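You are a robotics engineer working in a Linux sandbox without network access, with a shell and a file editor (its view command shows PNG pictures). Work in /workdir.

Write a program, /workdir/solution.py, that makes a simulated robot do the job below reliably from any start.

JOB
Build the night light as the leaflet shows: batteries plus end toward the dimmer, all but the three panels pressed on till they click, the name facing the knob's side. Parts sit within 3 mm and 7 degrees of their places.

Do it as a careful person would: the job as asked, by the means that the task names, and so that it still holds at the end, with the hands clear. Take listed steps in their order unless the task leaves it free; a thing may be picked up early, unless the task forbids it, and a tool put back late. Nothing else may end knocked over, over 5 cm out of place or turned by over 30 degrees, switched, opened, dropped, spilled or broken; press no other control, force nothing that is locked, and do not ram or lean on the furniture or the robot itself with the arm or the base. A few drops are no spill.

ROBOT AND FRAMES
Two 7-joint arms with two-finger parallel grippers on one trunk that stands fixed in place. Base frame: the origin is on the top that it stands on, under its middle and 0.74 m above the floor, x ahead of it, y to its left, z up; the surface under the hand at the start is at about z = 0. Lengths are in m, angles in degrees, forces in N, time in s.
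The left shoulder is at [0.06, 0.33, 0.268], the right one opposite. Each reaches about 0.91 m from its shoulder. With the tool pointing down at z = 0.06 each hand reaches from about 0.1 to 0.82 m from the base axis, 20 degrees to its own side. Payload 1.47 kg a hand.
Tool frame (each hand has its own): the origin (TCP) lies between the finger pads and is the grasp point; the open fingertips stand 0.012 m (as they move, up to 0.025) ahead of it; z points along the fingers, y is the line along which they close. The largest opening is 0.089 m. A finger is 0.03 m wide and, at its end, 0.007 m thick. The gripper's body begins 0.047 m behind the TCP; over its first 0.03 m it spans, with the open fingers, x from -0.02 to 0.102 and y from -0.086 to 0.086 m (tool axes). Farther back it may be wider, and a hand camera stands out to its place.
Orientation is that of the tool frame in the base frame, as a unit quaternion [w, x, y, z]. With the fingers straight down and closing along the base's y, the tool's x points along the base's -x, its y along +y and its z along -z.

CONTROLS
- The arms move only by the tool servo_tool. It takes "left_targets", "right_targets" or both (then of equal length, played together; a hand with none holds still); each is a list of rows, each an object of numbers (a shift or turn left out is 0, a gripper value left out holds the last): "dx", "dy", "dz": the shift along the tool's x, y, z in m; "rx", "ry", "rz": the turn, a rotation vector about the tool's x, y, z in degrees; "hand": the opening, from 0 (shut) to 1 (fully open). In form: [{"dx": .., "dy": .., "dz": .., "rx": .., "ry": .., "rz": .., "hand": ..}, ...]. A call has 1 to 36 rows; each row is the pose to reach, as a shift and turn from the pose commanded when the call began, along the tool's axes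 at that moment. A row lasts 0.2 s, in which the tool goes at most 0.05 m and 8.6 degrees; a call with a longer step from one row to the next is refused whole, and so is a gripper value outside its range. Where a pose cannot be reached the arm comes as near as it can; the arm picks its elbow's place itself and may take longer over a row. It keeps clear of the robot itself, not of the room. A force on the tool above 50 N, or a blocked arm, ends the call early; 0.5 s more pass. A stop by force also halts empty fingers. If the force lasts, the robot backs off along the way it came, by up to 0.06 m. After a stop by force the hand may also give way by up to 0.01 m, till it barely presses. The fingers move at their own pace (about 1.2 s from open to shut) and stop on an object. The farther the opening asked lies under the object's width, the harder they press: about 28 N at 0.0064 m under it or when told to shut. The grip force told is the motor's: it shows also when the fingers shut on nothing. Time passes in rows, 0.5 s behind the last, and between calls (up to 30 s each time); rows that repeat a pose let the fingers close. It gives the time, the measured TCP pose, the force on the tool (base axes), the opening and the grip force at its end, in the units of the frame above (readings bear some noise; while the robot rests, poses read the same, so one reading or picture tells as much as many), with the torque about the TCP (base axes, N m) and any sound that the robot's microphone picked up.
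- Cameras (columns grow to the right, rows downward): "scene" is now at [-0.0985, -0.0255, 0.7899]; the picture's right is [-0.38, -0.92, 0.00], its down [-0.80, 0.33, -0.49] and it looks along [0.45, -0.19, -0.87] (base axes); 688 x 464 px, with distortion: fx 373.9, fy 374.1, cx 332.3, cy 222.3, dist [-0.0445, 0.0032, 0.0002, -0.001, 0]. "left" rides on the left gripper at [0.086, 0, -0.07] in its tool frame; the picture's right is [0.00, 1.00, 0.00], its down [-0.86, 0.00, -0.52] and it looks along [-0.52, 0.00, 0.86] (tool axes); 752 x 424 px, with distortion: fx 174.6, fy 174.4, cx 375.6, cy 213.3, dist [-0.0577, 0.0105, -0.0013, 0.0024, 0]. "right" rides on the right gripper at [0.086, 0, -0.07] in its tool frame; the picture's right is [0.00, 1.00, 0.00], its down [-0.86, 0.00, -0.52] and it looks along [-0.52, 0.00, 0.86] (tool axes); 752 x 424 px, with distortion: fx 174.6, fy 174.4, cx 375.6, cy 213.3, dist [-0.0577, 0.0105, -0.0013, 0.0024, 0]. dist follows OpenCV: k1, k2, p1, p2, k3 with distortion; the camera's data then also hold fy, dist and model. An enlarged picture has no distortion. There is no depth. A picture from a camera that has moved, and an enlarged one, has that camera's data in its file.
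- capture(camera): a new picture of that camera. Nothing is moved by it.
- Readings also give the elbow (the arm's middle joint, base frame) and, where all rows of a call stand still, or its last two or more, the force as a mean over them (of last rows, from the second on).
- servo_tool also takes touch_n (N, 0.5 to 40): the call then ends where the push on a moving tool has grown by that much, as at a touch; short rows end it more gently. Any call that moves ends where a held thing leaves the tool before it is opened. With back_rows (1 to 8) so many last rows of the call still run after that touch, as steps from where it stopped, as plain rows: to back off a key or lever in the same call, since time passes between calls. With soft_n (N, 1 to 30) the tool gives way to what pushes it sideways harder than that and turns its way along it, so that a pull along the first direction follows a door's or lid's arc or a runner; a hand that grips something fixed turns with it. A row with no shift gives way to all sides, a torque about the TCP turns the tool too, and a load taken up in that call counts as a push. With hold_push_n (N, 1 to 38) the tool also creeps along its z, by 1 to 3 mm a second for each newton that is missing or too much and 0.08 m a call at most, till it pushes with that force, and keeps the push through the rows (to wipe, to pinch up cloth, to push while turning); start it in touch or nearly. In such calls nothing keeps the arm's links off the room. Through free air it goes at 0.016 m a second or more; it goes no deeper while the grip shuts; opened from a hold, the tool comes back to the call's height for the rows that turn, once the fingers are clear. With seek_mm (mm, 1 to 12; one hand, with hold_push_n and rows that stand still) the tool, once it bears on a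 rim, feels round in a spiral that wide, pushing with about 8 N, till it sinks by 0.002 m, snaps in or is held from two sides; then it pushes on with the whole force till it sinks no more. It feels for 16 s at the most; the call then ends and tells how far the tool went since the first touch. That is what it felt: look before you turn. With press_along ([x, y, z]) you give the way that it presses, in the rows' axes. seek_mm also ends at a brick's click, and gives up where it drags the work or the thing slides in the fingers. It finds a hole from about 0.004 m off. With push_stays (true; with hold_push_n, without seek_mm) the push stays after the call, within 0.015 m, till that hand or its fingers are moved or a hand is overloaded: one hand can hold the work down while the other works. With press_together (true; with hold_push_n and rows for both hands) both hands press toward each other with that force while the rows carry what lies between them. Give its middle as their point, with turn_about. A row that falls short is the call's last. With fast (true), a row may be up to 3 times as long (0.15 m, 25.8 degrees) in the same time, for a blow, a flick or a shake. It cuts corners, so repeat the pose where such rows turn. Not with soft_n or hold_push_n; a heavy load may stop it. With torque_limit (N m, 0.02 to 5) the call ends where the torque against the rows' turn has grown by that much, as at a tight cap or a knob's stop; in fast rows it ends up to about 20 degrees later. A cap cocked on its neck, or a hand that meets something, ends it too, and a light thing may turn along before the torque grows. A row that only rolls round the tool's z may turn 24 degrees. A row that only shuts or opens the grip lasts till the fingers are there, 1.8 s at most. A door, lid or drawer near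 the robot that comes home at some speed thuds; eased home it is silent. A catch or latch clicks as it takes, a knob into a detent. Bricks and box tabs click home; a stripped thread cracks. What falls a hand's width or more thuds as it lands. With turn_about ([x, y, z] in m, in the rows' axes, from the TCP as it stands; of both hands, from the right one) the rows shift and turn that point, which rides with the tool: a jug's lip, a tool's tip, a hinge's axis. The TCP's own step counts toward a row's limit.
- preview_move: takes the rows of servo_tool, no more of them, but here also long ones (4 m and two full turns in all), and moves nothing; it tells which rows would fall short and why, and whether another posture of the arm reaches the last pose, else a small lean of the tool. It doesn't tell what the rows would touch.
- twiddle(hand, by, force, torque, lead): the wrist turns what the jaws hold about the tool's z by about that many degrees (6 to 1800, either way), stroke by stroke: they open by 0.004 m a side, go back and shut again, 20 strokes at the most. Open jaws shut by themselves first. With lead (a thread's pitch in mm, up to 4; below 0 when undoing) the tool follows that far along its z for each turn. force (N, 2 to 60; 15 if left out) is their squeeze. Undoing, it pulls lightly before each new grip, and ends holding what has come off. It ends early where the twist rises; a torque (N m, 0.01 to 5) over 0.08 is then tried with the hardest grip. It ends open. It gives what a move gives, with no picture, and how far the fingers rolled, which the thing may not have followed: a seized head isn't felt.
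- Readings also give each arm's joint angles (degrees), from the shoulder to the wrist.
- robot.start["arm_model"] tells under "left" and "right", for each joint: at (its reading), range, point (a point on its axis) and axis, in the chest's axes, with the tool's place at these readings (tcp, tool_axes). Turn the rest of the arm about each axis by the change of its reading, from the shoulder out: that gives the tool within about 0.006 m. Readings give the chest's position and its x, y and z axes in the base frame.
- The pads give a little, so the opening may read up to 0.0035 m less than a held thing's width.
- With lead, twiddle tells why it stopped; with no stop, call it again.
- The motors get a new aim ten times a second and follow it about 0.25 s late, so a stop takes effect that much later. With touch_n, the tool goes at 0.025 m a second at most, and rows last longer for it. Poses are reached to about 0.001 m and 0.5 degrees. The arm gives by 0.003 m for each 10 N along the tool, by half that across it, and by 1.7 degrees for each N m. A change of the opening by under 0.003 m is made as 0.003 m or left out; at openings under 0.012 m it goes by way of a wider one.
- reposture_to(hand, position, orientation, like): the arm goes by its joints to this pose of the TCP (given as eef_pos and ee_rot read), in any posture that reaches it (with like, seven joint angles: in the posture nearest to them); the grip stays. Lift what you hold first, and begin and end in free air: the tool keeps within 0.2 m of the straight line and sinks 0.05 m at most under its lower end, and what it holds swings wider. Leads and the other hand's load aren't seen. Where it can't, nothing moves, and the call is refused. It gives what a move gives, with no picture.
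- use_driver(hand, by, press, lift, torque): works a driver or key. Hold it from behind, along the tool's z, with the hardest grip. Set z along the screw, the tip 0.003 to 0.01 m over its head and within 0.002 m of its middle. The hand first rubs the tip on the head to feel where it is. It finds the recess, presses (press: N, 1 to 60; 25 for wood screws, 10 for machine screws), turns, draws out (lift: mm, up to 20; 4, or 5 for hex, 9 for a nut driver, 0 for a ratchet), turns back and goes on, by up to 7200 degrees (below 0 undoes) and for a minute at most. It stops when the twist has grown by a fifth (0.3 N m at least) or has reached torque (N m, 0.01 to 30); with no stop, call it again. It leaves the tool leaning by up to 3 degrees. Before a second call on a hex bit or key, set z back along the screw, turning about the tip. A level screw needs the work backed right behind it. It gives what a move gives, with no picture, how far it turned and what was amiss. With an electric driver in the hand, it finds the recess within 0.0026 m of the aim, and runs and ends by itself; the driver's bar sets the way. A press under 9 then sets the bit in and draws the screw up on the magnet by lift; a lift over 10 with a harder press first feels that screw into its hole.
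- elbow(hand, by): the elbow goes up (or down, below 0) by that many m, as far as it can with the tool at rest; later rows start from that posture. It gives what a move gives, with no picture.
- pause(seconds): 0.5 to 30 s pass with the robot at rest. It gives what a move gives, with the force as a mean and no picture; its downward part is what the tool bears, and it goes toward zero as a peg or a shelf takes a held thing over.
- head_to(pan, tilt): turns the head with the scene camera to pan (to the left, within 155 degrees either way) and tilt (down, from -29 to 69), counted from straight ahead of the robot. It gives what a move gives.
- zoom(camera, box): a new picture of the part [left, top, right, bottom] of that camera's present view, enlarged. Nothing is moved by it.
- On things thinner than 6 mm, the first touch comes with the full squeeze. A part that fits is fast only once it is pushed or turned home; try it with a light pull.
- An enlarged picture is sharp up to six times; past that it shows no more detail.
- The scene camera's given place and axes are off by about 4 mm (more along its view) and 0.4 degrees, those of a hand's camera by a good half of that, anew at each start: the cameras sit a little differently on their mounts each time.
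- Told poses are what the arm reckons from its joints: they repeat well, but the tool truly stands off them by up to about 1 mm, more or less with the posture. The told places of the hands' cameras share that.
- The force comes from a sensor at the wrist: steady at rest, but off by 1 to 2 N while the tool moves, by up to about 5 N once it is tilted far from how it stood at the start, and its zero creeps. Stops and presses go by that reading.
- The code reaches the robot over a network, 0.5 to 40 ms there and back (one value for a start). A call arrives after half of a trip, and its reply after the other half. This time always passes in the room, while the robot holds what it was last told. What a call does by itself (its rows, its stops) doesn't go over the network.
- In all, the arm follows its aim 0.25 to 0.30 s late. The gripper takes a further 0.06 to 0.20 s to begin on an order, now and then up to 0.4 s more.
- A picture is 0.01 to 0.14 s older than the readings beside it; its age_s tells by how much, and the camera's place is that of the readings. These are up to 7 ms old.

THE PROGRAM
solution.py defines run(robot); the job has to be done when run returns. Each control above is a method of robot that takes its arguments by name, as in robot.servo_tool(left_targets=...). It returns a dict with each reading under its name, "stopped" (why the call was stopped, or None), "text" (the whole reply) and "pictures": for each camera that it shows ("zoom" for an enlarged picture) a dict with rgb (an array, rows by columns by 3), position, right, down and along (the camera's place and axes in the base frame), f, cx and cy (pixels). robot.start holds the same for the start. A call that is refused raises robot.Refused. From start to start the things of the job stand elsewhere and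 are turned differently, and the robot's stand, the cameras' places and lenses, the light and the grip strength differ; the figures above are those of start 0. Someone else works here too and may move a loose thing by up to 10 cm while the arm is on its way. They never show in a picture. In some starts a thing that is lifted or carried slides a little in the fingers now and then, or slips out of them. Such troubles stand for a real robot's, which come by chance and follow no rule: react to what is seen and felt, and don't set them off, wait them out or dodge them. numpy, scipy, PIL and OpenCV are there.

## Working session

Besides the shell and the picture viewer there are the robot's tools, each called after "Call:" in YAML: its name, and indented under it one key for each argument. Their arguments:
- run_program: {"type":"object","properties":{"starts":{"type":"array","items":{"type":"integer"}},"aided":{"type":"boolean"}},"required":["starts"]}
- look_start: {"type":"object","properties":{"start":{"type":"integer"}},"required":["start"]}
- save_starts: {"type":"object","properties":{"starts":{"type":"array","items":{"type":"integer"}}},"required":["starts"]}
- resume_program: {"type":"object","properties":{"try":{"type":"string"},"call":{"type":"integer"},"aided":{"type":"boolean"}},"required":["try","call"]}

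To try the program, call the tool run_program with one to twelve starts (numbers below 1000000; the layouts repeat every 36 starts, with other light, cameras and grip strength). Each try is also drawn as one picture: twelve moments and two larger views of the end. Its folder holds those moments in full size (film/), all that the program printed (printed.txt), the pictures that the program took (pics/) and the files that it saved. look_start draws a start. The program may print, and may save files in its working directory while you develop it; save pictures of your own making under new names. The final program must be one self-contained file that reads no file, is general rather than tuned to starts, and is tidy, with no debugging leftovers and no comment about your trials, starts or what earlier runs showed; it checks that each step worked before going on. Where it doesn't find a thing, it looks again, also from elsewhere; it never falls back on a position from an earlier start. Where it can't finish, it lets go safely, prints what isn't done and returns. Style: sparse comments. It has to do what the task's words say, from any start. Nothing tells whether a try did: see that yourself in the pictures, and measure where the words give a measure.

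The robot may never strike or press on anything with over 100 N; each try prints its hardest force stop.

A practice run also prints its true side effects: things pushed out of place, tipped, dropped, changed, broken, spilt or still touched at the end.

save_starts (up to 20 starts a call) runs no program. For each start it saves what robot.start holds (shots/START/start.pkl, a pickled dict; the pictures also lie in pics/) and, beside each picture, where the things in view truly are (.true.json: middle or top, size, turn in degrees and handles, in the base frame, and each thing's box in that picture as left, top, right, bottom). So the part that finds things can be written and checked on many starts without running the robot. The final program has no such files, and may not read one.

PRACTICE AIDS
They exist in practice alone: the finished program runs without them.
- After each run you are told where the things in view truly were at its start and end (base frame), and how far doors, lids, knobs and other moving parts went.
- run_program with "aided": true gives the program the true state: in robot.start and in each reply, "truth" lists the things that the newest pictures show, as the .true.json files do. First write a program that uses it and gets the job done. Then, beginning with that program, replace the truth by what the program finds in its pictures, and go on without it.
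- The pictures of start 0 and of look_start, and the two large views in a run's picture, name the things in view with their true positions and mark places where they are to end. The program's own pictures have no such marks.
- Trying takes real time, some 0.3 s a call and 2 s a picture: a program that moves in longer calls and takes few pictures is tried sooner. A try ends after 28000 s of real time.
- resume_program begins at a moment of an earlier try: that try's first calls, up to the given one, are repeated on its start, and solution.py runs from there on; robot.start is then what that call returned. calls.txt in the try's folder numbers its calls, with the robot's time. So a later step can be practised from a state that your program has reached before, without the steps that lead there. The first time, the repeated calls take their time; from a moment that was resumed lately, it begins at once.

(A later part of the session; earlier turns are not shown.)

```bash
cd /workdir; cat src/d_parts.py src/e_room.py
```

```text
# ---------------------------------------------------------------- the things of the job
# Each has its origin under its middle. On the base x points to the dimmer and -y to the knob's side.

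CELL_PLACES, CELL_ROW, SLOT_ROW, DIMMER = (-60.1, 1.95), -11, 13, (68, -11)
SLOTS = {"moon": (-64, 27.4), "name": (0, 51.4), "star": (64, 19.4)}
CELLS, PANELS = ("first battery", "second battery"), ("star", "moon", "name")
GAUGED = ("knob", *PANELS)
ORDER = (*CELLS, "strip", "cover", "knob", *PANELS)
THINGS = ("base", "stand", "board", "cover", "strip", *PANELS, *CELLS, "knob")
LYING = frame((0, 0, 7 * MM), turn("y", 90))
UPRIGHT = frame(rotation=turn("x", 90))
TABLE_SIZE = np.array([0.85, 1.4])
SHEET = frame((0, -95 * MM, 2 * MM), turn("x", 62))


def base_solids():
    solids = [block("black", 0, 0, 196, 58, 2.1, 6.45, pitch=3), block("black", 0, 0, 186, 48, 6, 12.65, edges=False)]
    for x in (-60, 60):
        solids += [post("skip", x, SLOT_ROW, 2.3, 12, 22.5, 12, edges=False)]
    for x in CELL_PLACES:
        for kind, dx in (("steel", -27.72), ("brass", 27.72)):
            solids += [block(kind, x + dx, CELL_ROW, 1.6, 9.6, 26.1, 26.4, pitch=1.5),
                       block("skip", x + dx, CELL_ROW, 1.7, 9.7, 12, 26.1, edges=False)]
        for dx, length, width in ((-9.53, 3, 0.9), (9.53, 3.3, 0.9), (9.53, 0.9, 3.3)):
            solids += [block("print", x + dx, CELL_ROW, length, width, 12.65, 12.7, pitch=1)]
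        solids += [block("black", x + dx, CELL_ROW + dy, 6, 3, 12, 25, edges=False)
                   for dx in (-17.5, 17.5) for dy in (-8.9, 8.9)]
    return solids + [post("black", *DIMMER, 7.9, 12, 24.25, edges=False), post("steel", *DIMMER, 8.08, 24.25, 24.55),
                     post("skip", *DIMMER, 4.6, 24.55, 43.5, 12, edges=False),
                     post("skip", *DIMMER, 3.1, 43.5, 52, 12, edges=False)]


def cell_solids():
    return [post("cell", 0, 0, 7, -24.4, 10.25, 32, place=LYING), post("white", 0, 0, 7, 10.25, 24.4, 32, place=LYING),
            post("skip", 0, 0, 2.5, 24.4, 25.7, 8, place=LYING, edges=False)]


def strip_solids():
    return [block("white", 0, 0, 156, 14, 0, 13.2)] + [
        block("led", 14 * i, 0, 4.35, 4.35, 13.2, 13.6, pitch=1.5) for i in range(-5, 6)]


def cover_solids():
    return [block("wood", 0, 0, 196, 58, 0, 36, pitch=3), post("hole", *DIMMER, 5.6, 36, 36.02)] + [
        block("hole", x, SLOT_ROW, length, 5, 36, 36.02, pitch=1.5) for x, length in SLOTS.values()]


def knob_solids():
    return [post("black", 0, 0, 10.7, 0, 8, 36, pitch=1.5), post("steel", 0, 0, 10.5, 8, 17, 36)]


def panel_solids(kind, slot, outlines):
    tab = rectangle(0.7 - slot / 2, slot / 2 - 0.7, 0, 12)
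    return [Solid(kind, outline, -2, 2, UPRIGHT) for outline in [tab, *outlines]]


def star_outlines():
    inner, outer = circle(0, 56, 11.85, 5, 54), circle(0, 56, 24.7, 5, 90)
    return [[(-13, 12), (13, 12), (7, 39), (-7, 39)], [(-7, 39), (7, 39), (7, 50), (-7, 50)], inner] + [
        [inner[i], outer[i], inner[(i + 1) % 5]] for i in range(5)]


SOLIDS = {
    "base": base_solids(), **dict.fromkeys(CELLS, cell_solids()), "strip": strip_solids(),
    "cover": cover_solids(), "knob": knob_solids(),
    "star": panel_solids("pink", SLOTS["star"][1], star_outlines()),
    "name": panel_solids("sky", SLOTS["name"][1], [[(-35.7, 12), (35.7, 12), *circle(0, 74.2, 35.7, 19, 0, 180)]]),
    "moon": panel_solids("yellow", SLOTS["moon"][1], [[(-17, 12), (17, 12), (8.5, 38), (-8.5, 38)], circle(0, 59.1, 22.85, 32)]),
    "stand": [block("wood", 0, 0, 260, 50, 0, 16.5, pitch=4)],
    "board": [block("wood", 0, 0, 90, 100, 0, 6, pitch=4)],
    "leaflet": [block("skip", 0, 148.5, 420, 297, -2, 0, place=SHEET, edges=False)], "table": [],
}


def finger_solids(opening):
    """The pad, core and outer step of both fingers in the tool frame; the links behind them are skipped."""
    half, tip = opening / 2 / MM, tip_lead(opening) / MM
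    pieces = (("black", -14.5, 13.26, 0, 2.3, -35.6, -0.9), ("black", -13.5, 15.7, 2.2, 7.02, -37, -1.9),
              ("black", -8, 7.63, 6, 13.98, -37, -10.9), ("skip", -19, 19, 4, 45, -70, -35),
              ("skip", -19, 19, -4, 5, -70, -34))
    return [Solid(kind, rectangle(x0, x1, *sorted((side * (half + y0), side * (half + y1)))), tip + z0, tip + z1,
                  pitch=1.5, edges=kind != "skip") for side in (-1, 1) for kind, x0, x1, y0, y1, z0, z1 in pieces]


def hand_solids(opening):
    """Generous shapes of what a hand's camera sees of the hand."""
    half, tip = opening / 2 / MM, tip_lead(opening) / MM
    pieces = ((-16, 16.5, -0.3, 8, tip - 39, tip), (-9, 9, 0, 15, tip - 39, tip - 9.5),
              (-20, 20, 2, 23, tip - 50, tip - 29), (-20, 20, -half / 2 + 2, 52, -70, tip - 47))
    return [block("skip", 0, 0, 46, 130, -80, -43, edges=False)] + [
        Solid("skip", rectangle(x0, x1, *sorted((side * (half + y0), side * (half + y1)))), z0, z1, edges=False)
        for side in (-1, 1) for x0, x1, y0, y1, z0, z1 in pieces]


def box(length, width, z0, z1, x=0, y=0, place=np.eye(4)):
    """A box given in mm, as the pose of its middle and its half sizes."""
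    return place @ frame(np.array([x, y, (z0 + z1) / 2]) * MM), np.array([length, width, z1 - z0]) / 2 * MM


# The table's boxes are the two walls of its corner and the room kept for what stands in its far corners.
BULK = {
    "base": [box(196, 58, 0, 27), box(9, 9, 0, 52, *DIMMER)], **dict.fromkeys(CELLS, [box(51, 14, 0, 14)]),
    "strip": [box(156, 14, 0, 14)], "cover": [box(196, 58, 0, 36)], "knob": [box(21, 21, 0, 17)],
    "star": [box(48, 4, 0, 81)], "name": [box(72, 4, 0, 110)], "moon": [box(46, 4, 0, 82)],
    "stand": [box(260, 50, 0, 17)], "board": [box(90, 100, 0, 6)],
    "leaflet": [box(420, 297, -40, 0, y=148.5, place=SHEET), box(420, 60, 0, 265, y=70)],
    "table": [box(1000, 4000, -740, 2500, x=925), box(4000, 1000, -740, 2500, y=1270),
              box(230, 260, 0, 130, 310, 570), box(230, 260, 0, 170, 310, -570)],
}


def seat(x, y, z):
    return frame(np.array([x, y, z]) * MM)


SEATS = {
    "base": seat(0, 0, 0),
    **{name: seat(x, CELL_ROW, 17) for name, x in zip(CELLS, CELL_PLACES)},
    "strip": seat(0, SLOT_ROW, 17.2), "cover": seat(0, 0, 8), "knob": seat(*DIMMER, 45),
    **{name: seat(SLOTS[name][0], SLOT_ROW, 32) for name in PANELS},
}


def tipped(degrees, height):
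    return frame((0, 0, height * MM), turn("x", degrees))


# How each thing stands when it is laid out, and roughly how it may come to lie when it falls.
STANDING = {**dict.fromkeys(SOLIDS, [tipped(0, 0)]), **dict.fromkeys(CELLS, [tipped(0, 6), tipped(0, 0)]),
            **dict.fromkeys(PANELS, [tipped(0, 5)])}
FALLEN = {
    **dict.fromkeys([*CELLS, "strip", "cover"], [tipped(0, 10), tipped(0, 22)]),
    **dict.fromkeys(PANELS, [tipped(*lie) for lie in ((-90, 2), (-90, 19), (-90, 46), (-75, 2), (-105, 20), (-50, 2), (-125, 46))]),
    "knob": [tipped(90, 11), tipped(180, 17), tipped(0, 16), tipped(0, 44)],
}


def stands(name, pose):
    return pose[2, 2] > 0.9999 and any(abs(pose[2, 3] - rest[2, 3]) < 0.5 * MM for rest in STANDING[name])


def holder_of(name, pose):
    """The board or stand that the part is in, if any."""
    if not stands(name, pose) or pose[2, 3] < MM:
        return None
    return "board" if name in CELLS else "stand"


# ---------------------------------------------------------------- planning free ways

LEAST_ROOM, ENOUGH_ROOM, TRAVEL_HEIGHT = 0.004, 0.02, 0.13
# The robot itself refuses to come closer than this to its other arm and to the same arm.
ARMS_APART, LINKS_APART = 0.018, 0.01
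Column = namedtuple("Column", "merit hand posture balls")


def other(hand):
    return HANDS[1 - HANDS.index(hand)]


def balls_round(name):
    """Balls that cover a part, in its own frame."""
    pose, half = BULK[name][0]
    cell = max(2 * half.min(), 0.012)
    counts = np.ceil(2 * half / cell - 0.1).astype(int)
    grid = itertools.product(*[((np.arange(n) + 0.5) / n * 2 - 1) * h for n, h in zip(counts, half)])
    centres = apply(pose, list(grid))
    return np.c_[centres, np.full(len(centres), 0.85 * np.linalg.norm(half / counts))]


def ball_gaps(centres, radii, other_centres, other_radii):
    """For each posture, the least gap between two sets of balls."""
    squares = dots(centres, centres)[..., None] + dots(other_centres, other_centres)[..., None, :]
    squares = squares - 2 * centres @ np.swapaxes(other_centres, -1, -2)
    return (np.sqrt(np.maximum(squares, 0)) - radii[:, None] - other_radii).min((1, 2))


def box_gaps(centres, radii, boxes):
    gaps = np.full(len(centres), 1.0)
    for pose, half in boxes:
        out = np.abs(apply(inv(pose), centres)) - half
        distance = np.linalg.norm(np.maximum(out, 0), axis=-1) + np.minimum(out.max(-1), 0)
        gaps = np.minimum(gaps, (distance - radii).min(1))
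    return gaps


def folded(heading, lean):
    return np.radians((heading, lean, 0, 45 - lean / 2, 0, 135 - lean / 2, 0))


def awkwardness(q):
    degrees = np.degrees(np.abs(q))
    return (degrees[:, 2] + 2 * degrees[:, 4] + 12 * np.maximum(degrees[:, 6] - 156, 0)
            + 12 * np.maximum(degrees[:, 3] - 170, 0) + 100 * (q[:, 5] < 0.1)) / 100


class Room:
    """What stands where, as far as it is known, and how clear of it an arm can move."""

    def __init__(self, arms):
        self.arms = arms
        self.poses, self.posture, self.opening = {}, {}, {}
        self.built, self.done = ["base"], []
        self.load = dict.fromkeys(HANDS)
        self.barred = {hand: [] for hand in HANDS}
        self.random = np.random.default_rng(0)

    @property
    def anchor(self):
        """The part by which the night light is seen."""
        return "cover" if "cover" in self.built else "base"

    def seat(self, name):
        return self.poses["base"] @ SEATS[name]

    def lies_over(self, pose, name):
        return name in self.poses and np.all(np.abs(apply(inv(self.poses[name]), pose[:3, 3])[:2]) < BULK[name][0][1][:2])

    def riders(self, name):
        """What moves along with a thing: the rest of the night light, or a holder and all in it."""
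        if name == self.anchor:
            return [rider for rider in self.built if rider != name]
        holder = name in self.poses and holder_of(name, self.poses[name])
        return [rider for rider, pose in self.poses.items() if holder and rider != name and holder in (rider, holder_of(rider, pose))]

    def note(self, name, pose):
        if name == self.anchor:
            self.poses.update({rider: pose @ inv(SEATS[name]) @ SEATS[rider] for rider in self.riders(name)})
        elif self.riders(name) and holder_of(name, pose) and gap_between(pose, self.poses[name])[1] < 30:
            move = pose @ inv(self.poses[name])
            self.poses.update({rider: move @ self.poses[rider] for rider in self.riders(name)})
        self.poses[name] = pose

    @contextlib.contextmanager
    def without(self, name):
        known = self.poses
        self.poses = {rest: pose for rest, pose in known.items() if rest != name}
        yield
        self.poses = known

    def boxes(self, ignore=()):
        return [(pose @ place, half) for name, pose in self.poses.items() for place, half in BULK[name][name in ignore:]]

    def hand_bulk(self, opening, load):
        balls = [hand_balls(opening), finger_balls(opening)]
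        if load:
            part = balls_round(load[0])
            balls.append(np.c_[apply(load[1], part[:, :3]), part[:, 3]])
        return np.vstack(balls)

    def bulk(self, hand, q, opening, load):
        """The centres for each posture, the radii and the link of all balls of an arm; 8 is the fingers and load."""
        arm, balls = self.arms[hand], self.hand_bulk(opening, load)
        tool = arm.tool_at(q)
        carried = balls[:, :3] @ np.swapaxes(tool[:, :3, :3], 1, 2) + tool[:, None, :3, 3]
        link = np.where(np.arange(len(balls)) < len(hand_balls(opening)), 7, 8)
        return (np.concatenate([arm.balls(q), carried], 1), np.r_[arm.ball_radius, balls[:, 3]],
                np.r_[arm.ball_link, link])

    def swept(self, hand, q, opening, load):
        centres, radii, _ = self.bulk(hand, q, opening, load)
        return np.c_[np.vstack(centres), np.tile(radii, len(centres))]

    def standing(self, hand, load=True):
        return self.swept(hand, self.posture[hand], self.opening[hand], load and self.load[hand])

    def clearance(self, hand, q, opening, load=None, touching=None, alone=False, floor=0.0):
        """The least gap for each posture. With touching, the fingers may meet the table and those things."""
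        centres, radii, link = self.bulk(hand, q, opening, load)
        robot = np.vstack([MAST_BALLS, self.standing(other(hand))[:3 if alone else None] + (0, 0, 0, ARMS_APART)])
        body, tips = (link > 1) & (link < 8), link == 8
        gaps = [ball_gaps(centres[:, link > 0], radii[link > 0], robot[:, :3], robot[:, 3]),
                box_gaps(centres[:, body], radii[body], self.boxes()),
                box_gaps(centres[:, tips], radii[tips], self.boxes(touching or ())) + (0.008 if touching else 0),
                (centres[..., 2] - radii)[:, body if touching else link > 1].min(1) - floor]
        for far, near in ((link >= 5, link <= 2), (link >= 7, link <= 4), (link == 4, link <= 1)):
            gaps.append(ball_gaps(centres[:, far], radii[far], centres[:, near], radii[near]) - LINKS_APART)
        return np.min(gaps, 0)

    def apart(self, hand, a, b):
        """The farthest that any part of the arm lies from its like in another posture."""
        centres = self.bulk(hand, np.array([a, b]), self.opening[hand], None)[0]
        return np.linalg.norm(centres[0] - centres[1], axis=1).max()

    def is_barred(self, hand, q):
        return any(np.abs(q - barred).max() < 0.2 for barred in self.barred[hand])

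    def easy_postures(self, hand, tool):
        q = self.arms[hand].postures(tool)
        cost = awkwardness(q)
        order = np.argsort(cost)
        order = order[cost[order] < 2.2]
        return q[np.r_[order[:2], order[2::3]][:9]]

    def posture_near(self, hand, tool, q):
        found = self.arms[hand].postures(tool, q[6] + np.radians(np.r_[-12:-2, -2:2:0.2, 2:13]))
        steps = found - q
        # With the upper arm upright, its first and third joints may make up for each other.
        steps[:, 2] += steps[:, 0]
        steps[:, 0] *= min(0.25 + 2 * abs(q[1]), 1)
        costs = np.abs(steps) @ (0.5, 1, 0.3, 1, 1, 1, 2)
        return found[costs.argmin()] if len(found) and np.abs(steps[costs.argmin()]).max() < 1.0 else None

    def rest_postures(self, hand):
        """Postures with the hand high over its own shoulder."""
        inward = -90 * np.sign(self.arms[hand].shoulder[1]) * self.arms[hand].sense
        return np.array([folded(inward + swing, lean) for swing in (0, 35, -35, 70, -70)
                         for lean in (-20, -44, -8, 10) if swing <= 0 or lean <= -20])

    def rest_for(self, hand, balls):
        """The rest posture that leaves those balls the most room, and that room."""
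        q = self.rest_postures(hand)
        centres, radii, _ = self.bulk(hand, q, self.opening[hand], self.load[hand])
        gaps = np.minimum(ball_gaps(centres, radii, balls[:, :3], balls[:, 3] + ARMS_APART),
                          self.clearance(hand, q, self.opening[hand], self.load[hand], alone=True))
        gaps -= [0.02 * self.is_barred(hand, posture) for posture in q]
        best = np.argmax(np.minimum(gaps, 0.04) - 0.002 * np.abs(q - self.posture[hand]) @ JOINT_REACH)
        return q[best], gaps[best]

    def column(self, hand, tool, height, opening, load=None, touching=None):
        """The best way to come straight down to tool from that much higher, or None."""
        q = self.easy_postures(hand, tool)
        if not len(q):
            return None
        gaps = self.clearance(hand, q, opening, None, touching, alone=True)
        merits = np.minimum(gaps, ENOUGH_ROOM) - 0.004 * awkwardness(q) - 0.0005 * np.abs(q - self.posture[hand]) @ JOINT_REACH
        for i in np.argsort(-merits)[:3]:
            line = [q[i]]
            for share in (0.5, 1.0) if height else ():
                line.append(None if line[-1] is None else self.posture_near(hand, raised(tool, share * height), line[-1]))
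            if gaps[i] < LEAST_ROOM or line[-1] is None or self.is_barred(hand, line[-1]):
                continue
            line = np.array(line)
            balls = self.swept(hand, line, opening, load)
            gap = min(self.rest_for(other(hand), balls)[1], *self.clearance(hand, line[-1], opening, load, alone=True),
                      *self.clearance(hand, line, opening, None, touching, alone=True))
            if gap >= LEAST_ROOM:
                return Column(merits[i] - max(min(gaps[i], ENOUGH_ROOM) - gap, 0), hand, line[-1], balls)
        return None

    def straight(self, hand, *tools):
        """The least gap on straight lines from where the tool is through tools."""
        line, here = [self.posture[hand]], self.arms[hand].tool_at(self.posture[hand])[0]
        for start, end in zip((here, *tools), tools):
            for share in (1 / 3, 2 / 3, 1):
                line.append(self.posture_near(hand, start @ twist(share * untwist(inv(start) @ end)), line[-1]))
                if line[-1] is None:
                    return -1.0
        return self.clearance(hand, np.array(line[1:]), self.opening[hand], self.load[hand]).min()

    def gaps_aloft(self, hand, q):
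        return self.clearance(hand, q, self.opening[hand], self.load[hand], floor=TRAVEL_HEIGHT - 0.045)

    def way(self, hand, goal):
        """Postures to pass on the way to goal, or None."""
        start, gaps = self.posture[hand], functools.partial(self.gaps_aloft, hand)
        ends = gaps(np.array([start, goal]))
        for margin in (0.03, 0.015, 0.005) if ends[1] > 0 else ():
            def free(a, b):
                q = np.linspace(a, b, int(np.abs(b - a) @ JOINT_REACH / 0.025) + 2)
                slack = [gap - 0.002 + 0.12 * np.abs(q - end) @ JOINT_REACH for end, gap in zip((start, goal), ends)]
                return np.all(gaps(q) >= np.minimum(margin, np.minimum(*slack)))

            if free(start, goal):
                return [goal]
            for extra in (0, 50):
                found = self.search(self.waypoints(hand, start, goal, extra, margin), free)
                if found:
                    return found
        return None

    def waypoints(self, hand, start, goal, extra, margin):
        """Start and goal, raised and folded postures over them, and so many random ones."""
        nodes = [start, goal]
        for q in (start, goal):
            tool = self.arms[hand].tool_at(q)[0]
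            lifted = [self.posture_near(hand, raised(tool, height), q) for height in (0.05, 0.12, 0.22)]
            heading = np.clip(np.degrees(q[0] + q[2]), -165, 165)
            nodes += [posture for posture in lifted if posture is not None] + [folded(heading, -20), folded(heading, 0)]
        q = self.random.uniform(np.minimum(start, goal) - 0.5, np.maximum(start, goal) + 0.5, (160, 7))
        q[:, 1], q[:, 3] = self.random.uniform((-0.9, 0.8), (0.8, 2.8), (160, 2)).T
        q[:, 2], q[:, 4], q[:, 5], q[:, 6] = 0, 0, np.pi - q[:, 1] - q[:, 3], np.clip(q[:, 6], -2.8, 2.8)
        q = np.vstack([self.rest_postures(hand)[:1], q[(q[:, 5] > 0.1) & (q[:, 5] < 2.8) & (np.abs(q[:, 0]) < 2.9)]])
        return np.vstack([nodes, q[self.gaps_aloft(hand, q) > margin + 0.005][:extra + 1]])

    @staticmethod
    def search(nodes, free):
        """The shortest free way from the first node to the second; its legs are checked as they are needed."""
        lengths, checked = np.abs(nodes[:, None] - nodes) @ JOINT_REACH + 0.1, set()
        for _ in range(120):
            before = shortest_path(lengths, indices=0, return_predecessors=True)[1]
            if before[1] < 0:
                break
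            route = [1]
            while route[0]:
                route.insert(0, before[route[0]])
            for a, b in zip(route, route[1:]):
                if (a, b) not in checked and not free(nodes[a], nodes[b]):
                    lengths[a, b] = lengths[b, a] = 0
                    break
                checked.add((a, b))
            else:
                return list(nodes[route[1:]])
        return None
```

```bash
cd /workdir; cat src/f_body.py src/g_search.py src/h_eyes.py
```

```text
# ---------------------------------------------------------------- moving and taking pictures

ROW_KEYS = ("dx", "dy", "dz", "rx", "ry", "rz")
FULL_OPENING = 0.089
UP = np.array([0.0, 0.0, 1.0])


class Trouble(Exception):
    """A step did not go as it should."""


def camera_pose(picture):
    axes = np.c_[picture["right"], picture["down"], picture["along"]]
    return frame(picture["position"], Rotation.from_matrix(axes).as_matrix())


class Body:
    """The robot's controls. Every reading is passed on to the room."""

    def __init__(self, robot):
        start = robot.start
        self.robot = robot
        self.room = Room({hand: Arm(start["arm_model"][hand], np.array(start["chest position"])) for hand in HANDS})
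        self.tool, self.force, self.clicks, self.at_rest = {}, {}, 0, True
        self.read(start)

    def read(self, reply):
        for hand in HANDS:
            w, *xyz = reply[f"{hand}_ee_rot"]
            self.tool[hand] = frame(reply[f"{hand}_eef_pos"], Rotation.from_quat([*xyz, w]).as_matrix())
            self.force[hand] = np.array(reply[f"{hand}_ft_force"])
            self.room.posture[hand] = np.radians(reply[f"{hand}_joint angles"])
            self.room.opening[hand] = reply[f"{hand}_opening"]

    def call(self, control, **arguments):
        try:
            reply = getattr(self.robot, control)(**arguments)
        except self.robot.Refused as refusal:
            raise Trouble(f"{control} was refused: {refusal}") from None
        heard = str(reply.get("heard", ""))
        self.clicks += "snap" in heard or "click" in heard
        if "left_eef_pos" in reply:
            self.read(reply)
            self.at_rest = control == "pause"
        return reply

    def shift(self, hand, change, step=0.03, touch=None):
        """Moves the tool straight by change, given in its own frame. True if a touch ended the move."""
        total = untwist(change)
        total[3:] = np.degrees(total[3:])
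        count = int(max(np.linalg.norm(total[:3]) / step, np.linalg.norm(total[3:]) / 7) + 1)
        if count > 36:
            half = twist(untwist(change) / 2)
            return self.shift(hand, half, step, touch) or self.shift(hand, inv(half) @ change, step, touch)
        rows = [dict(zip(ROW_KEYS, map(float, total * (i + 1) / count))) for i in range(count)]
        reply = self.call("servo_tool", **{f"{hand}_targets": rows}, **({"touch_n": touch} if touch else {}))
        if "out of reach" in reply["text"]:
            raise Trouble(f"the {hand} hand fell short")
        if reply["stopped"] and not (touch and "as was asked" in reply["stopped"]):
            raise Trouble(reply["stopped"])
        return bool(reply["stopped"])

    def slide(self, hand, target, step=0.03, touch=None):
        return self.shift(hand, inv(self.tool[hand]) @ target, step, touch)

    def nudge(self, hand, offset, step=0.03, touch=None):
        return self.shift(hand, frame(offset @ self.tool[hand][:3, :3]), step, touch)

    def grip(self, hand, opening):
        row = {"hand": float(min(opening / FULL_OPENING, 1.0))}
        self.call("servo_tool", **{f"{hand}_targets": [row]})
        return self.room.opening[hand]

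    def travel(self, hand, goal):
        """Takes the arm to a posture by a free way; one that can't be reached is not planned again."""
        if self.room.apart(hand, goal, self.room.posture[hand]) < 0.004:
            return
        self.room.barred[hand].append(goal)
        way = self.room.way(hand, goal)
        if way is None:
            raise Trouble(f"the {hand} arm has no free way")
        for node in way:
            start = self.room.posture[hand]
            for q in np.linspace(start, node, int(np.abs(node - start)[:6].max() / 1.0) + 2)[1:]:
                tool = self.room.arms[hand].tool_at(q)[0]
                x, y, z, w = Rotation.from_matrix(tool[:3, :3]).as_quat().tolist()
                reply = self.call("reposture_to", hand=hand, position=tool[:3, 3].tolist(),
                                  orientation=[w, x, y, z], like=np.degrees(q).tolist())
                if reply["stopped"]:
                    raise Trouble(reply["stopped"])
                if self.room.apart(hand, q, self.room.posture[hand]) > 0.04:
                    log('   posture', hand, np.degrees(start).round(), np.degrees(q).round(), np.degrees(self.room.posture[hand]).round())
                if self.room.apart(hand, q, self.room.posture[hand]) > 0.08:
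                    raise Trouble(f"the {hand} arm took another posture")
        self.room.barred[hand].pop()

    def picture(self, control, **arguments):
        if not self.at_rest:
            self.call("pause", seconds=0.5)
        return self.call(control, **arguments)["pictures"]


# ---------------------------------------------------------------- finding things in pictures

def marks(kind, inside, outside, place=np.eye(4)):
    """Points in mm that should, and that should not, look like kind; each set weighs one in all."""
    return [(kind, point, sign / len(points)) for points, sign in ((inside, 1), (outside, -1))
            for point in apply(place, np.reshape(points, (-1, 3)) * MM)]


def patch(kind, length, width, z, x=0.0, y=0.0, rim=7.0):
    along = x + np.linspace(-1, 1, int(length / 25) + 3) * (length / 2 - 4)
    across = y + np.linspace(-1, 1, int(width / 20) + 1 + (width > 20)) * (width / 2 - 4) * (width > 20)
    outside = [(a, y + side * (width / 2 + rim), z) for a in along for side in (-1, 1)]
    outside += [(x + side * (length / 2 + rim), b, z) for b in across for side in (-1, 1)] * 2
    return marks(kind, [(a, b, z) for a in along for b in across], outside)


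def on_face(points):
    return [(u, v, 0) for u, v in points]


def leaflet_marks():
    blank = on_face([(-150, 235), (-150, 160), (-50, 160), (50, 160), (150, 155), (145, 110), (145, 30), (50, 22),
                     (-185, 105), (-115, 95), (90, 115), (50, 240), (140, 245)])
    wood = on_face([(120, 215), (145, 210), (170, 203), (115, 68), (140, 66), (165, 66), (20, 68), (45, 62),
                    (70, 54), (-180, 45), (-150, 28), (-125, 40)])
    black = on_face([(-180, 201), (-165, 198), (-150, 194), (-138, 189), (-120, 186)])
    sky = on_face([(-48, 94), (-55, 80), (53, 102), (53, 85)])
    found = marks("wood", wood, blank, SHEET) * 2 + marks("black", black, blank, SHEET) + marks("sky", sky, blank, SHEET)
    return [(kind, point, weight / 4) for kind, point, weight in found]


def panel_marks(kind, height, radius):
    inside = [(0, 20), (0, 34), *circle(0, height, 0.45 * radius, 5, 90)]
    outside = [(-radius - 6, 20), (radius + 6, 20), *circle(0, height, radius + 7, 5, -20, 220)]
    return marks(kind, on_face(inside), on_face(outside), UPRIGHT)


MARKS = {
    "base": patch("black", 196, 58, 8), "cover": patch("wood", 196, 58, 34, rim=12),
    "stand": patch("wood", 260, 50, 14, rim=10), "board": patch("wood", 90, 100, 6),
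    **dict.fromkeys(CELLS, patch("cell", 34.6, 14, 8, x=-7.1, rim=5)),
    "strip": marks("led", [(14 * i, 0, 13.6) for i in range(-5, 6)],
                   [(14 * i, y, 13.6) for i, y in ((-6, 0), (6, 0), *itertools.product((-4, 0, 4), (-1, 1)))
                    for y in [12 * y]]),
    "star": panel_marks("pink", 56, 22), "moon": panel_marks("yellow", 59, 23), "name": panel_marks("sky", 74, 36),
    "leaflet": leaflet_marks(),
}


def candidates(views, name, area, rest=np.eye(4), yaws=range(0, 360, 5), count=4):
    """The likeliest poses, with their merits, of a thing that rests somewhere in area (x0, x1, y0, y1)."""
    step = 0.004 if name == "leaflet" else 0.002
    probes = [(kind, apply(rest, point), weight) for kind, point, weight in MARKS[name]]
    pad = int(max(np.hypot(*point[:2]) for _, point, _ in probes) / step) + 2
    xs, ys = np.arange(area[0], area[1], step), np.arange(area[2], area[3], step)
    grid = np.stack(np.meshgrid(np.arange(-pad, len(xs) + pad) * step + xs[0],
                                np.arange(-pad, len(ys) + pad) * step + ys[0], [0.0], indexing="ij"), -1)[:, :, 0]

    @functools.cache
    def level(kind, z):
        total, seen = 0.0, 1e-6
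        for view in views:
            pixels = view.pixels(grid + z * UP)
            clear = view.sample(pixels, view.clear)
            total, seen = total + clear * view.sample(pixels, view.likeness[kind]), seen + clear
        return cv2.dilate(total / seen, None, iterations=int(kind == "led"))

    best, best_yaw = np.full((len(xs), len(ys)), -1.0), np.zeros((len(xs), len(ys)))
    for yaw in yaws:
        merit, spin = np.zeros(best.shape, np.float32), turn("z", yaw)
        for kind, point, weight in probes:
            i, j = pad + np.round((spin @ point)[:2] / step).astype(int)
            merit += np.float32(weight) * level(kind, round(point[2] / step) * step)[i:i + len(xs), j:j + len(ys)]
        merit = cv2.GaussianBlur(merit, (0, 0), 1.0)
        best_yaw[merit > best] = yaw
        best = np.maximum(best, merit)
    found = []
    for _ in range(count):
        i, j = np.unravel_index(best.argmax(), best.shape)
        found.append((best[i, j], flat(xs[i], ys[j], 0, best_yaw[i, j]) @ rest))
        best[max(i - 10, 0):i + 11, max(j - 10, 0):j + 11] = -1
    return found


def tumbled(views, name, point, count=40):
    """Likely poses of a panel that lies any way near point, by how its shape covers its colour in all views."""
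    random, solids = np.random.default_rng(0), SOLIDS[name]
    maps = [view.likeness[KINDS[solids[0].kind]] * view.clear for view in views]

    def colour(points):
        return np.mean([view.sample(view.pixels(points), image) for view, image in zip(views, maps)], 0)

    face = random.uniform((-0.045, 0, -0.01), (0.045, 0, 0.12), (6000, 3))
    out = np.min([np.max(face @ solid.normals.T - solid.offsets, 1) for solid in solids], 0)
    probes = np.stack([face[out < 0][:70], face[(out > 0.003) & (out < 0.008)][:70]])
    middle = probes[0].mean(0)
    cloud = random.uniform(np.r_[point[:2] - 0.1, 0], np.r_[point[:2] + 0.1, 0.13], (30000, 3))
    spins = Rotation.random(3000, random).as_matrix()[:, None]
    places = np.tile(np.average(cloud, 0, colour(cloud) ** 8 + 1e-9), (3000, 1, 1))
    for scale in (1, 1, 0.7, 0.7, 0.5, 0.4, 0.3, 0.2, 0.15, 0.1):
        points = (probes - middle).reshape(-1, 3) @ np.swapaxes(spins, 2, 3) + places[:, :, None]
        inside, outside = np.moveaxis(colour(points.reshape(-1, 140, 3)).reshape(*places.shape[:2], 2, -1).mean(-1), -1, 0)
        merits = inside - outside - 10 * np.maximum(-points[:, :, :70, 2].min(-1), 0)
        rows = np.argsort(-merits.max(1))[:count]
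        best = rows, merits[rows].argmax(1)
        steps = random.normal(size=(count, 30, 6)) * spread((5, 5, 5), (14, 14, 14)) * scale * (np.arange(30) > 0)[:, None]
        spins = spins[best][:, None] @ Rotation.from_rotvec(steps[..., 3:].reshape(-1, 3)).as_matrix().reshape(count, -1, 3, 3)
        places = places[best][:, None] + steps[..., :3]
    return [frame(place, spin) @ frame(-middle) for place, spin in zip(places[:, 0], spins[:, 0])]


def specks(views, area):
    """Where small dark things stand by themselves in area, with how nearly each is as wide as the knob."""
    for view in views:
        _, _, boxes, middles = cv2.connectedComponentsWithStats(np.uint8(view.likeness["black"] > 0.5))
        rays = view.rays(middles)
        reaches = (view.eye[2] - 0.005) / np.maximum(-rays[:, 2], 0.01)
        points = view.eye + reaches[:, None] * rays + 0.005 * rays * (1, 1, 0)
        widths = boxes[:, 2:4].max(1) * reaches * (rays @ view.pose[:3, 2]) / view.focal
        for (x, y, _), width, shown in zip(points, widths, view.shows(middles)):
            if shown and 0.012 < width < 0.045 and area[0] < x < area[1] and area[2] < y < area[3]:
                yield 1 - abs(width - 0.023) / 0.03, flat(x, y)


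def find_table(views, step=0.005, reach=1.4):
    """The pose of the table top's middle, from where its four edges show. Its x points to the back wall."""
    offsets = np.arange(-reach, reach, step)
    grid = np.stack(np.meshgrid(offsets, offsets, [0.0], indexing="ij"), -1)[:, :, 0]
    slopes, seen = 0.0, 0.3
    for view in views:
        pixels = view.pixels(grid)
        light = cv2.GaussianBlur(np.log(view.sample(pixels, view.smooth).sum(-1) + 60), (0, 0), 1.0)
        clear = cv2.erode(np.float32(view.shows(pixels)), np.ones((7, 7)))[..., None]
        slope = np.stack(np.gradient(light), -1)
        slopes, seen = slopes + clear * slope / (np.linalg.norm(slope, axis=-1, keepdims=True) + 0.02), seen + clear
    slopes, (deep, wide) = np.float32(slopes / seen), np.round(TABLE_SIZE / 2 / step).astype(int)
    options = []
    for yaw in np.arange(-60, 60.1, 1.0):
        spin = turn("z", yaw)
        rows, columns = np.moveaxis(np.float32((grid @ spin.T + reach)[..., :2] / step), -1, 0)
        ahead, left = np.moveaxis(cv2.remap(slopes, columns, rows, cv2.INTER_LINEAR) @ spin[:2, :2], -1, 0)
        ahead, left = cv2.blur(ahead, (2 * wide + 1, 1)), cv2.blur(left, (1, 2 * deep + 1))
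        merit = np.roll(ahead, deep, 0) - np.roll(ahead, -deep, 0) + np.roll(left, wide, 1) - np.roll(left, -wide, 1)
        merit[np.any(np.abs(grid[..., :2]) > TABLE_SIZE / 2, -1)] = -1
        options.append((merit.max(), frame(spin @ grid.reshape(-1, 3)[merit.argmax()], spin)))
    return max(options, key=lambda option: option[0])[1]


WORK_AREA = (-0.08, 0.64, -0.7, 0.64)


def corners_of(name, pose, margin=0.0):
    signs = np.array(list(itertools.product((-1, 1), repeat=3)))
    return np.vstack([apply(pose @ place, signs * (half + margin)) for place, half in BULK[name]])


class Eyes:
    """Takes pictures as views, with the robot itself masked out."""

    def __init__(self, body):
        self.body, self.room = body, body.room
        self.lens = body.robot.start["pictures"]
        self.head = camera_pose(self.lens["scene"])
        self.mount = {hand: inv(body.tool[hand]) @ camera_pose(self.lens[hand]) for hand in HANDS}
        self.calibrated = set()

    def pose(self, camera):
        return self.body.tool[camera] @ self.mount[camera] if camera in HANDS else self.head

    def view(self, camera, picture, fingers=False):
        rgb, focal, centre = picture["rgb"], picture["f"], (picture["cx"], picture["cy"])
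        if "dist" in picture:
            lens = np.array([[focal, 0, centre[0]], [0, focal, centre[1]], [0, 0, 1]])
            rgb = cv2.undistort(rgb, lens, np.asarray(picture["dist"], float))
        view = View(rgb.astype(np.float32), self.pose(camera), focal, centre)
        view.rough = camera not in HANDS
        view.clear *= cv2.erode(np.uint8(cv2.blur(rgb.max(2), (3, 3)) > 0), np.ones((7, 7)))
        balls = [MAST_BALLS[:-2]]
        for hand in HANDS:
            standing = self.room.standing(hand, load=False)
            balls.append(standing[:np.sum(self.room.arms[hand].ball_link < 5)] if hand == camera else standing)
        if not fingers:
            view.hide_balls(np.vstack(balls))
        if camera in HANDS and not fingers:
            view.hide_solids(hand_solids(self.room.opening[camera]), self.body.tool[camera])
        return view

    def whole(self, camera):
        picture = self.body.picture("capture", camera=camera)[camera]
        if camera not in HANDS:
            self.head = camera_pose(picture)
        return self.view(camera, picture)

    def zoom_on(self, camera, points, fingers=False):
        lens = self.lens[camera]
        local = apply(inv(self.pose(camera)), points)
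        xy = np.clip(local[:, :2] / np.maximum(local[:, 2:], 1e-3), -2, 2)
        squares, (k1, k2) = dots(xy, xy)[:, None], lens["dist"][:2]
        pixels = xy * (1 + k1 * squares + k2 * squares ** 2) * lens["f"] + (lens["cx"], lens["cy"])
        size = np.array(lens["rgb"].shape[1::-1])
        low, high = np.clip([pixels.min(0), pixels.max(0)], 0, size)
        half = np.maximum((high - low) / 2, size / 12)
        middle = np.clip((low + high) / 2, half, size - half)
        box = np.round([*(middle - half), *(middle + half)]).astype(int).tolist()
        self.last = self.view(camera, self.body.picture("zoom", camera=camera, box=box)["zoom"], fingers)
        return self.last

    def overview(self, pan=0, tilt=66):
        """The work area through the scene camera, in six enlarged parts."""
        self.body.call("head_to", pan=pan, tilt=tilt)
        self.whole("scene")
        xs, ys = np.linspace(*WORK_AREA[:2], 3), np.linspace(*WORK_AREA[2:], 4)
        return [self.zoom_on("scene", list(itertools.product(xs[i:i + 2], ys[j:j + 2], (0.0, 0.06))))
                for i in range(2) for j in range(3)]

    def calibrate(self, hand):
        """Finds how the hand's camera sits from how it sees the open fingers."""
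        opening, tool = self.room.opening[hand], self.body.tool[hand]
        solids = finger_solids(opening)
        reach = opening / 2 + 0.022
        view = self.zoom_on(hand, apply(tool, list(itertools.product((-0.022, 0.022), (-reach, reach), (-0.02, 0.02)))), True)
        fit = fit_pose([view], solids, tool, spread((3, 3, 3), (0.25, 0.25, 0.25)), (6, 4, 2, 1, 0.6))
        if fit.score > 0.6:
            self.mount[hand] = inv(fit.pose) @ view.pose
            self.calibrated.add(hand)
        return fit
```

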